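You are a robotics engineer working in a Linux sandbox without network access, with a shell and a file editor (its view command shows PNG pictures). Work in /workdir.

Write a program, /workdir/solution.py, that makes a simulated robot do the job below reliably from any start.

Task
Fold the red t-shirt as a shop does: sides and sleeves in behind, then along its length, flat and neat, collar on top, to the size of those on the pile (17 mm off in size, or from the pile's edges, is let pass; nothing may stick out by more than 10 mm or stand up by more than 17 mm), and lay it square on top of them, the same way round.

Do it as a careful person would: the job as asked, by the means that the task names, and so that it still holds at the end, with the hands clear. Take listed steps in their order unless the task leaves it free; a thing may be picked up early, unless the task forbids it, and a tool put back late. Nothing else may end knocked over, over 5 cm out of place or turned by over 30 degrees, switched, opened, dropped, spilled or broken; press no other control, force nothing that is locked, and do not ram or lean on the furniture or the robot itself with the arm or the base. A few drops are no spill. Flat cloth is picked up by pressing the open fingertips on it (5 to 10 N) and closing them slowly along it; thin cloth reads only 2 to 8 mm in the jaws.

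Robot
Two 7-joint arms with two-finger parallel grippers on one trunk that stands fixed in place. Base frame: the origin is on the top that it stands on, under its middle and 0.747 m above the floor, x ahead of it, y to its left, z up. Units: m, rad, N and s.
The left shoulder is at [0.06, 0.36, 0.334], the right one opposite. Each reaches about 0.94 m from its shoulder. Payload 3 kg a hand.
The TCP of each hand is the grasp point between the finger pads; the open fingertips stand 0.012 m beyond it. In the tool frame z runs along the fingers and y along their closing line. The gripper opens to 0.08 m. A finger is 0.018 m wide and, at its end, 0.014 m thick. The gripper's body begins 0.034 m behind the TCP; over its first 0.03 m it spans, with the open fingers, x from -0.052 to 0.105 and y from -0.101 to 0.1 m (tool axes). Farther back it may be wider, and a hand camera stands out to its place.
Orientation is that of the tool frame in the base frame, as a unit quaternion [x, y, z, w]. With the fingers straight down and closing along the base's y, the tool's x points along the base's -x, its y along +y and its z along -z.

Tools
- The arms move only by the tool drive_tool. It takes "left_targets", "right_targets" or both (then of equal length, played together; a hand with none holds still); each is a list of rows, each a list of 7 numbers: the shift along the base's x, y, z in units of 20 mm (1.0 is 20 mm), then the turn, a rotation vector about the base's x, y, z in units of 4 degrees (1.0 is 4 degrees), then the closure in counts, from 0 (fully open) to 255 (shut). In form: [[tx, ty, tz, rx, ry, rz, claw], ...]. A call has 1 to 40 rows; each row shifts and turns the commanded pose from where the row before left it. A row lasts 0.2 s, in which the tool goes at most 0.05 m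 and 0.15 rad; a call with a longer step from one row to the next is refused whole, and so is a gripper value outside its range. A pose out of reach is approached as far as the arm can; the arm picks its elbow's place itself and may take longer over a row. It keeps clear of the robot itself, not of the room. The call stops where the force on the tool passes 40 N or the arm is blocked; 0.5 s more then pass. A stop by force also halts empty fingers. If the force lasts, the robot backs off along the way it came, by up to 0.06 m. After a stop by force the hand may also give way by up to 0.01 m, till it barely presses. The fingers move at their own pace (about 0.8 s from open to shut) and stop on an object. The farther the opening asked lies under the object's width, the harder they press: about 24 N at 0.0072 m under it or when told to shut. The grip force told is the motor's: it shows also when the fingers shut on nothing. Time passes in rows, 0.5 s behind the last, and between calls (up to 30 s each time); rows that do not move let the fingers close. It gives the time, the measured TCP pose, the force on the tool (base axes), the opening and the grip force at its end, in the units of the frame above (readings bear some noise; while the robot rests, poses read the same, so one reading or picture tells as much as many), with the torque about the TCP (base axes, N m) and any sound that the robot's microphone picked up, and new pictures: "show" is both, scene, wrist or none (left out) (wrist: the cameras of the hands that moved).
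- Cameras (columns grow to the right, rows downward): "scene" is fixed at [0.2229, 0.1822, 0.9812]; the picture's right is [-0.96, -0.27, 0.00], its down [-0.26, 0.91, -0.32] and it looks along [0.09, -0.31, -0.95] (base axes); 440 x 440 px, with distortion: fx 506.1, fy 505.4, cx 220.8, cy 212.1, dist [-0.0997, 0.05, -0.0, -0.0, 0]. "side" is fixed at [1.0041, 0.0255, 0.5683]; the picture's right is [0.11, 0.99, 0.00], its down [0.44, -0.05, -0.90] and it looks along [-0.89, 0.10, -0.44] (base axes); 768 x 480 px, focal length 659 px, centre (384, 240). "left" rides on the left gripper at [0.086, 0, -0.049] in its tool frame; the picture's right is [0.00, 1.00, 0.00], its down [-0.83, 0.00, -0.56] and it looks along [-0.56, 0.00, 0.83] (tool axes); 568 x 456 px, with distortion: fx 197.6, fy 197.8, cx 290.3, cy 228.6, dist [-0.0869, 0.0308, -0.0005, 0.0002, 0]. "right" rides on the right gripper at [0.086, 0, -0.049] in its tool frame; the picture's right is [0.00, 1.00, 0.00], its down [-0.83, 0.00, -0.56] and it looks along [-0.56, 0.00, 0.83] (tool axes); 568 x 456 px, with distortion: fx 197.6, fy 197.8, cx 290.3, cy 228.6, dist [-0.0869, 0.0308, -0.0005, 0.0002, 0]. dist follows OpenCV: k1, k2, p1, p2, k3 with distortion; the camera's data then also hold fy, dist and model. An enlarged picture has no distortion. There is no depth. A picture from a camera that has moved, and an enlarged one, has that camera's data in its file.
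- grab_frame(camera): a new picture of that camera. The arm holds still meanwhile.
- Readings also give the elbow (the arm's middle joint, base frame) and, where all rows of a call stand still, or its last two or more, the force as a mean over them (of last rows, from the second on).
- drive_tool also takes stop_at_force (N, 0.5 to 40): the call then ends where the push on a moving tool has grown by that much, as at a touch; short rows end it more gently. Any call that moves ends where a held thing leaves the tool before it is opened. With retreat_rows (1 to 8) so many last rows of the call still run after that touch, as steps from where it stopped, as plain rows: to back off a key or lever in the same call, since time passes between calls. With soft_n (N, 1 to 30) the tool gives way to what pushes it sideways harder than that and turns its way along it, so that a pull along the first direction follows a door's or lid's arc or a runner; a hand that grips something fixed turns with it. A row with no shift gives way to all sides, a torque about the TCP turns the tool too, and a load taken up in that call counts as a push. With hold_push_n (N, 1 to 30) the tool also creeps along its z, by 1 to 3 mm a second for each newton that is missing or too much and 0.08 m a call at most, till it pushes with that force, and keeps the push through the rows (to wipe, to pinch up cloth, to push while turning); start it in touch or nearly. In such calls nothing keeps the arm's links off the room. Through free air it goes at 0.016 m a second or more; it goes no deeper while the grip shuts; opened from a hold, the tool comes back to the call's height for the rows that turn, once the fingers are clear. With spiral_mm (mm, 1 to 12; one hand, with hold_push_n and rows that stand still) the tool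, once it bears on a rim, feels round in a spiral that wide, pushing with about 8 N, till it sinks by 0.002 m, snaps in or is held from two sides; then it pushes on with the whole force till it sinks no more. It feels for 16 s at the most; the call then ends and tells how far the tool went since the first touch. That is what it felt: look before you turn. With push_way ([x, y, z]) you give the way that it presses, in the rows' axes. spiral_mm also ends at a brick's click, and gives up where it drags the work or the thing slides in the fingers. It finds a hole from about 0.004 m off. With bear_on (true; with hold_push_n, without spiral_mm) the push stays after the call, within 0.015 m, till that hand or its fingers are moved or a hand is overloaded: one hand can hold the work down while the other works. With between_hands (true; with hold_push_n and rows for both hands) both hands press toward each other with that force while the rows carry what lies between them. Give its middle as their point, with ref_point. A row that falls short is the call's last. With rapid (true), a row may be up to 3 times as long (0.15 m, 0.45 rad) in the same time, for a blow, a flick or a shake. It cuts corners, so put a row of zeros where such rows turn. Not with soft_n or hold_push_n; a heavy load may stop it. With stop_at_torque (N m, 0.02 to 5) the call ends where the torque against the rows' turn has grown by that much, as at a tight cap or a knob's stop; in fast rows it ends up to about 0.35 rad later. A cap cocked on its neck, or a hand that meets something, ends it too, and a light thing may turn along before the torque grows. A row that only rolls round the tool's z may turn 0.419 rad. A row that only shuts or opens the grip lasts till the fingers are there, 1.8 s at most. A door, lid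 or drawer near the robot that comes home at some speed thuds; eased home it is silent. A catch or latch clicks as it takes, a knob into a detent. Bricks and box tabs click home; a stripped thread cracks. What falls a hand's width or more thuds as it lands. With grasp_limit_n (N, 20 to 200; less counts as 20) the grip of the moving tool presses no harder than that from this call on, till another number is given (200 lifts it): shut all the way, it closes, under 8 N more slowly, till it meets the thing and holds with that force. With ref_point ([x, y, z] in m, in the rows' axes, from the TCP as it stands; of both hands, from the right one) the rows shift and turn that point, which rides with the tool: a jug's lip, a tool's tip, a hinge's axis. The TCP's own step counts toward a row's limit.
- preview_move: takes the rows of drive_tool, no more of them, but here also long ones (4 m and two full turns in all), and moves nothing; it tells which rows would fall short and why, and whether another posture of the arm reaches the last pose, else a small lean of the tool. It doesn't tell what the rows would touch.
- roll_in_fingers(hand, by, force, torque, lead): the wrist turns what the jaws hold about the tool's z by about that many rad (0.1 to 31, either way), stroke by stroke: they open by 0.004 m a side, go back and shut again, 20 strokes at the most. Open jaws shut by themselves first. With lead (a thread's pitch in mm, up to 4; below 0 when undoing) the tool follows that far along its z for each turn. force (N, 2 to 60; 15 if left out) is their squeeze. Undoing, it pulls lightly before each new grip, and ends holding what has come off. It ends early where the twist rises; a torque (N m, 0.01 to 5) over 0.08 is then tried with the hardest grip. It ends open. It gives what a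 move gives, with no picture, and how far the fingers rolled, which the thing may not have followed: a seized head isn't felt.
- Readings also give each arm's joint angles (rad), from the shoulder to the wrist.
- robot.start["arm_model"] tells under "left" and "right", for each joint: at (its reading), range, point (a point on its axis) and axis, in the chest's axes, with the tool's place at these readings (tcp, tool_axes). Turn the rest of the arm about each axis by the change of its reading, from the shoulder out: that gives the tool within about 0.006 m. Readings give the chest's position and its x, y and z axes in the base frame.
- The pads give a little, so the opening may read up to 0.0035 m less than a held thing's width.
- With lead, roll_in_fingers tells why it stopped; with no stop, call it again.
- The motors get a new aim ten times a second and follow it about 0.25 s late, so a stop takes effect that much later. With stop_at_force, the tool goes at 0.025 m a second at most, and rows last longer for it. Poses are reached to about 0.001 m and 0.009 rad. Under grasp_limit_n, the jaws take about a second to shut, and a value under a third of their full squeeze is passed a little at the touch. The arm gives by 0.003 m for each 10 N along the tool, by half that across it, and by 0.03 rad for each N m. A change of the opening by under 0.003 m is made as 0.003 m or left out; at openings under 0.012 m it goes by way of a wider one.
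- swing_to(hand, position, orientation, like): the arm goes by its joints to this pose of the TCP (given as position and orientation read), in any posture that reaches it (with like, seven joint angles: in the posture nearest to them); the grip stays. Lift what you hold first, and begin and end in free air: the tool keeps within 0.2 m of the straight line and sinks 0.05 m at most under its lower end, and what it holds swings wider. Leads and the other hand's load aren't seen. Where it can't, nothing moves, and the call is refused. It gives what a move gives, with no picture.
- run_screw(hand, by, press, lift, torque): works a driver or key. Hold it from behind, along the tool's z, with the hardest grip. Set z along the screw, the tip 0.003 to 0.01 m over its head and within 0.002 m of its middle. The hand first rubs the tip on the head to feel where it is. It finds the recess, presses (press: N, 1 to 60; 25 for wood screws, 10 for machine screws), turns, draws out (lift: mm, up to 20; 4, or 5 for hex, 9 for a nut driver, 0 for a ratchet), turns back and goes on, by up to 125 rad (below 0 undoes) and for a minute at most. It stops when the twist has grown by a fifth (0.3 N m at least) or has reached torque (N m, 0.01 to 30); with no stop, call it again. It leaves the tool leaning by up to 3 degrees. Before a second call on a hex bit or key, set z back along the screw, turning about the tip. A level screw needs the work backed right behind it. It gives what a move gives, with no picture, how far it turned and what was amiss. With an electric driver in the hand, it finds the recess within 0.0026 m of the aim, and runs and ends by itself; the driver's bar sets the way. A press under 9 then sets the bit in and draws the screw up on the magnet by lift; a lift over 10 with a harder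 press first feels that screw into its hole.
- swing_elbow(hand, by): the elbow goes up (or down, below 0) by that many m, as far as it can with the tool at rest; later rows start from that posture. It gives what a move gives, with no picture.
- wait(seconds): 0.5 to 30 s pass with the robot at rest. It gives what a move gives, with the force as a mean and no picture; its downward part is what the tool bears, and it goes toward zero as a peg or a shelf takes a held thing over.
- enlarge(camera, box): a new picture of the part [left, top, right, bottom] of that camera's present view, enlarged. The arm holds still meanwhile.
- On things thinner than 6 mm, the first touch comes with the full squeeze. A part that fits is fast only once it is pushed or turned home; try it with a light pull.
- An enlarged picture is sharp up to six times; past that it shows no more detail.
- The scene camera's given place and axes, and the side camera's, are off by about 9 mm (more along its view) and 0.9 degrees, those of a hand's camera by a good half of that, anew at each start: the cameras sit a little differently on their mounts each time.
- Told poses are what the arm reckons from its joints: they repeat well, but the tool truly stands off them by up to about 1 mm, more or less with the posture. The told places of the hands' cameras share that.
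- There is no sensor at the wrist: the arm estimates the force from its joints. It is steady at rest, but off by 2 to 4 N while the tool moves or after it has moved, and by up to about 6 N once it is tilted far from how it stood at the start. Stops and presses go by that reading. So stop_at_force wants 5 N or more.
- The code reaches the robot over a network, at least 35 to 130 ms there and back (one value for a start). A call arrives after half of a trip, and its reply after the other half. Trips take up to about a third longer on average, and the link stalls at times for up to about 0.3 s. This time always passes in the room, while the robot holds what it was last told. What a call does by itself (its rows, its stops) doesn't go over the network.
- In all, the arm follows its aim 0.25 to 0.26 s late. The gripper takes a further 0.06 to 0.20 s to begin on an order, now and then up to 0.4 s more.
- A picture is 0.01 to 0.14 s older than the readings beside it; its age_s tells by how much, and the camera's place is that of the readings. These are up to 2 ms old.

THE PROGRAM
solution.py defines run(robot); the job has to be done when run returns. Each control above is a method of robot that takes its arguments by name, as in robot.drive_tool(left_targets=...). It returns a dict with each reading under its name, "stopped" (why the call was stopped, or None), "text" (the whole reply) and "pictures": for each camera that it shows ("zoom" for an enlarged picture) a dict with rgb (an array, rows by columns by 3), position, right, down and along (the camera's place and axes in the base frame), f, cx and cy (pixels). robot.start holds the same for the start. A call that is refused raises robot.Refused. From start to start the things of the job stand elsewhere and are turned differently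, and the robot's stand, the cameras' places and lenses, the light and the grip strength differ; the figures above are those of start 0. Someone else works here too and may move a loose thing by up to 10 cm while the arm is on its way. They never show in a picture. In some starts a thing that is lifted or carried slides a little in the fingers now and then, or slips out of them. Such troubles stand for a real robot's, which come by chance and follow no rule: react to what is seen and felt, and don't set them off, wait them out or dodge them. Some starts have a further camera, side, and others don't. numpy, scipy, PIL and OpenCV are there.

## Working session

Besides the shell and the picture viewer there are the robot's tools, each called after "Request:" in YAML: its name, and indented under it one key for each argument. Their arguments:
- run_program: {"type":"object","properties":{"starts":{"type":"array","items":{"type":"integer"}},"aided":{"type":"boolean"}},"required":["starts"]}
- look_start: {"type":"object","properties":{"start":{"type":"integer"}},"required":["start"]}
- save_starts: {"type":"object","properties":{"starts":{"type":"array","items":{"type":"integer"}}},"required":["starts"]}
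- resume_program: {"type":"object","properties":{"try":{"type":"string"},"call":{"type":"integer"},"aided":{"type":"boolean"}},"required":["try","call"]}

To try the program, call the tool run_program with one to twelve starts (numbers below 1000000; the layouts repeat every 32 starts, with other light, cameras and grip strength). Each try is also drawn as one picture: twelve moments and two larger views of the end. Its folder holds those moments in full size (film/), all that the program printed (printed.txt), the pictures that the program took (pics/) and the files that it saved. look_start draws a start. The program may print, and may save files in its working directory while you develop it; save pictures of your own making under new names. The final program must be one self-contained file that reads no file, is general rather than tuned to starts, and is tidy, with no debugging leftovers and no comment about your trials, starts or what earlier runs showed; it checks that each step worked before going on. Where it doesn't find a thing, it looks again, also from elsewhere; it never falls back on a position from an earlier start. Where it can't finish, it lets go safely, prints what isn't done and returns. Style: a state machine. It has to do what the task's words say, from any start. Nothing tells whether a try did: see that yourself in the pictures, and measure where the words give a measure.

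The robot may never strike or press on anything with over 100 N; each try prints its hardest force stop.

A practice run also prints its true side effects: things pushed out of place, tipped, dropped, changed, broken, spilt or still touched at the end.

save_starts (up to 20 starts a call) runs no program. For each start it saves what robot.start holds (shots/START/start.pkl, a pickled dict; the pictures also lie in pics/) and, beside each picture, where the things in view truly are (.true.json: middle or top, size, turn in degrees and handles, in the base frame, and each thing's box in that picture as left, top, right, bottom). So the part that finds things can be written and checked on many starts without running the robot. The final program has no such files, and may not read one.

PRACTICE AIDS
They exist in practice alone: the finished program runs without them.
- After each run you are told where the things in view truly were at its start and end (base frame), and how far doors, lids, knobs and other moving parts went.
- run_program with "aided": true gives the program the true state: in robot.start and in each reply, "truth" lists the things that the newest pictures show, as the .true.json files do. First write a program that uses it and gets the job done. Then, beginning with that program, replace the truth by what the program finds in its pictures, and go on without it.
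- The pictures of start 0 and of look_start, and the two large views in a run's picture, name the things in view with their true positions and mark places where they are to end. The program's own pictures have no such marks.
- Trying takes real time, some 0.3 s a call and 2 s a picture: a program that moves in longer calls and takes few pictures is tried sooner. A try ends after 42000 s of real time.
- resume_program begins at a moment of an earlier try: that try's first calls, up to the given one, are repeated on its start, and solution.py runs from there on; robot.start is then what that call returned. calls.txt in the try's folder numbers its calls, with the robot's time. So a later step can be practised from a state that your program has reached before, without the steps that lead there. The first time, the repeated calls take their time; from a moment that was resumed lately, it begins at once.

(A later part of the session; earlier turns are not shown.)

View /workdir/v/a.png

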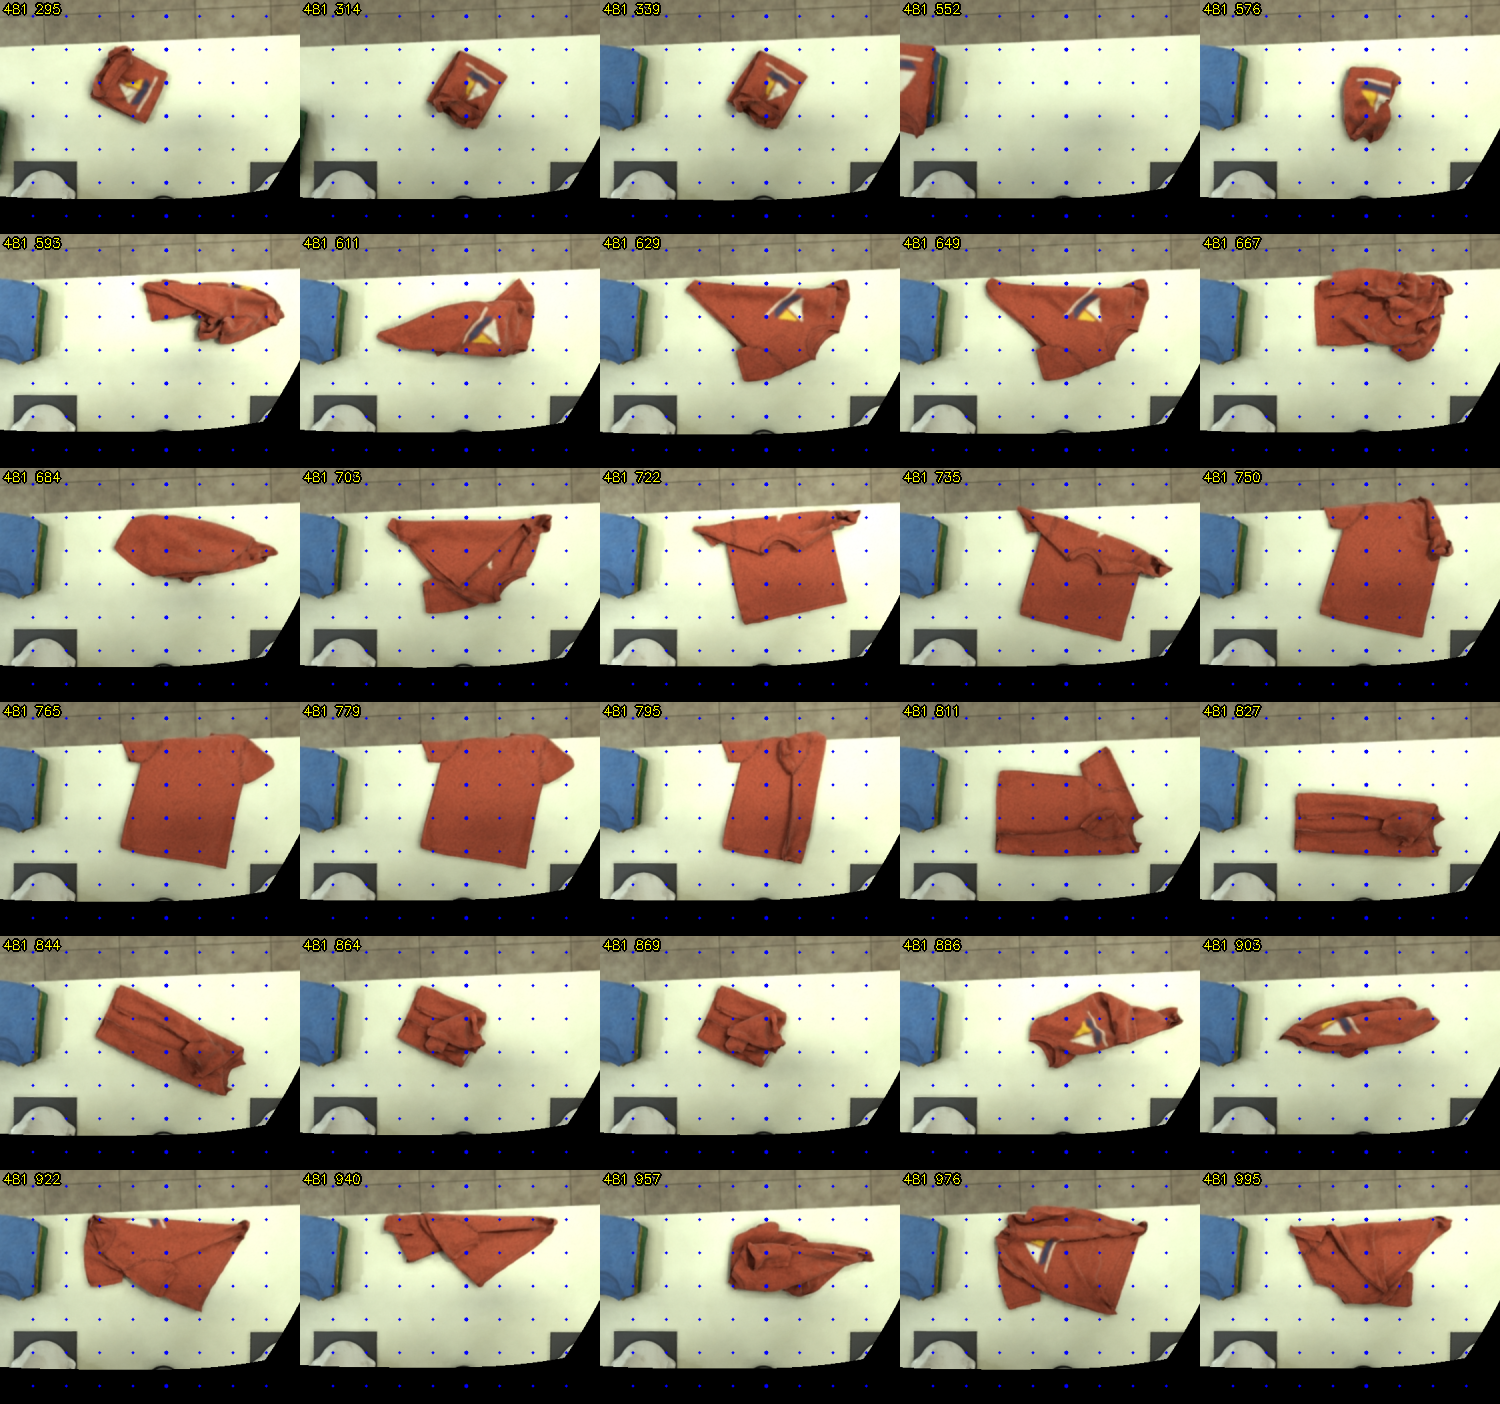

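```bash
cd /workdir; cmp solution.py dev/old/solution_092.py && echo "same as tested build"; python3 -m py_compile solution.py && echo compiles; wc -l solution.py; echo '--- file access / aids / leftovers:'; grep -nE "open\(|np\.load|pickle|imread|imwrite|\.save\(|truth|TODO|DEBUG|debug" solution.py; echo '--- comments about trials or starts:'; grep -niE "start [0-9]|trial|earlier run|batch|practice" solution.py; echo '--- imports:'; grep -nE "^(import|from) " solution.py; echo '--- head:'; sed -n 1,45p solution.py; echo '--- tail:'; tail -n 70 solution.py
```

```text
same as tested build
compiles
2310 solution.py
--- file access / aids / leftovers:
--- comments about trials or starts:
358:            trials = np.vstack([x, SCATTER[:, groups]])
359:            costs = (strains(trials) ** 2).sum(axis=1)
360:            x, cost = trials[costs.argmin()], float(costs.min())
364:            trials = np.array([x - np.linalg.solve(slope @ slope.T + damping * np.eye(count), slope @ probe[0])
366:            costs = (strains(trials) ** 2).sum(axis=1)
369:                x, cost = trials[costs.argmin()], float(costs.min())
824:            trial = Frame((0, 0), frame.angle + 300 * x[2], frame.scale * (1 + 5 * x[3:]))
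825:            return Frame(frame.place(middle) + x[:2] - trial.place(middle), trial.angle, trial.scale)
828:            trial = framed(x)
829:            xy = trial.place(points)
830:            return np.r_[self.depth(xy) * self.shows(xy), np.repeat(0.015 * (trial.scale - 1), 8)]
--- imports:
1:import contextlib
2:import copy
3:import itertools
4:import math
5:import re
7:import cv2
8:import numpy as np
9:from scipy import ndimage, optimize
10:from scipy.spatial.transform import Rotation
--- head:
import contextlib
import copy
import itertools
import math
import re

import cv2
import numpy as np
from scipy import ndimage, optimize
from scipy.spatial.transform import Rotation

HANDS = ("left", "right")
OTHER = {"left": "right", "right": "left"}
SIDE = {"left": 1.0, "right": -1.0}
UP = np.array([0.0, 0.0, 1.0])
SHUT = 255


class Trouble(Exception):
    """A step did not work out; the message says what is amiss."""


class NoWay(Trouble):
    """A planned move is out of reach or not clear."""


class Lost(Trouble):
    """The t-shirt is not where the hands look for it."""


class Untidy(Trouble):
    """The folds came out so badly that the t-shirt has to be spread out again."""


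def unit(v):
    v = np.asarray(v, float)
    return v / max(np.linalg.norm(v), 1e-9)


def norm(v):
    return float(np.linalg.norm(v))


def perp(v):
    return np.array([-v[1], v[0]])
--- tail:
        return self.check_pile

    def check_pile(self):
        """Measures how far the shirt stands up, and compares its edges with those of the pile under it."""
        bench, pile = self.bench, self.bench.pile
        self.resume = self.check_pile
        if not self.pats:
            bench.rest()
        pictures = bench.look_down(pile.middle, pile.top, STEREO)
        shirt, both = bench.look_at_pile(is_red, is_red_or_blue, pictures=pictures[-1:])
        if not shirt.area or pile.beside(shirt.points).min() > 0:
            return self.check_packet
        self.undone = "the t-shirt does not lie flat and square on the pile"
        self.outline, beyond = shirt, pile.overhang(shirt.points) - RIM
        surface = pile.surface(pictures, 0.0, 0.06)
        surface = surface[shirt.depth(surface[:, :2]) > 0.012] - THICKNESS * UP
        standing = np.percentile(surface[:, 2], 99) if len(surface) else math.inf
        sticking = shirt.protrusion(pictures[-1], pile.frame, pile.size)
        print(f"edges beyond those of the pile: {np.round(1000 * beyond.T).astype(int).tolist()} mm, "
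              f"sticking out: {1000 * sticking:.0f} mm, standing up: {1000 * standing:.0f} mm")
        # A second look only has to confirm the first, so it needs less of a margin.
        margin = ACCURACY / 2 if self.passed else ACCURACY
        off = max(np.abs([*beyond, beyond.sum(axis=0)]).max() + margin, (pile.overhang(both.points) - RIM - beyond).max())
        flat_enough = (0.65 if self.pats < MOST_PATS / 2 else 0.9) * TOLERANCE
        if off < 2 * TOLERANCE and standing > flat_enough and self.pats < MOST_PATS:
            high = surface[surface[:, 2] > 0.55 * TOLERANCE]
            self.bumps = high[scattered(high[:, :2], -high[:, 2], 4), :2]
            return self.pat
        if max(off, standing) > TOLERANCE or sticking > (1.0 if self.passed else 0.9) * STICKING_OUT:
            # The same cloth tends to spread alike again, so the next folds make up for a part of the misfit.
            self.size = np.clip(self.size - beyond.sum(axis=0) / 4, *(pile.size - SPREADING + [[-0.006], [0.006]]))
            raise Untidy(self.undone)
        self.passed = True
        return self.finish if self.home is None else self.return_pile

    def pat(self):
        """Presses the bumps flat. A ridge along the front is smoothed instead, by opening the fingers on it."""
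        bench = self.bench
        places = bench.pile.frame.place([[0.15, 0], [0.085, 0]]) if self.ridged else self.bumps
        openings = np.arange(0.025, 0.061, 0.007) if self.ridged else [0.02]
        self.ridged, self.pats = False, self.pats + max(len(places), 3)
        for place in places:
            with contextlib.suppress(NoWay):
                plan = self.body.plan(bench.patting(place, openings[0], 10 if len(openings) > 1 else 60), 40)
                (hand, tip), = bench.touch(plan, None, 0.012).items()
                bench.check(self.body.move({hand: [Way(tip, claw=claw_for(opening)) for opening in openings]
                                            + plan.ways[hand][1::-1]}))
        return self.check_pile

    def return_pile(self):
        self.undone = "the pile is not back in its place"
        self.draw_pile_home()
        self.pats = min(self.pats, MOST_PATS // 4)
        return self.check_pile

    def draw_pile_home(self):
        self.bench.rest()
        if norm(self.home - self.bench.pile.middle) > 0.02:
            self.shift_pile(self.home - self.bench.pile.middle, 0.016)
        self.home = None

    def finish(self):
        self.resume, self.undone = self.finish, "the hands are not at rest"
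        self.bench.rest()
        print("Done: the red t-shirt lies folded on the pile.")
        return None


def run(robot):
    Job(robot).run()
```

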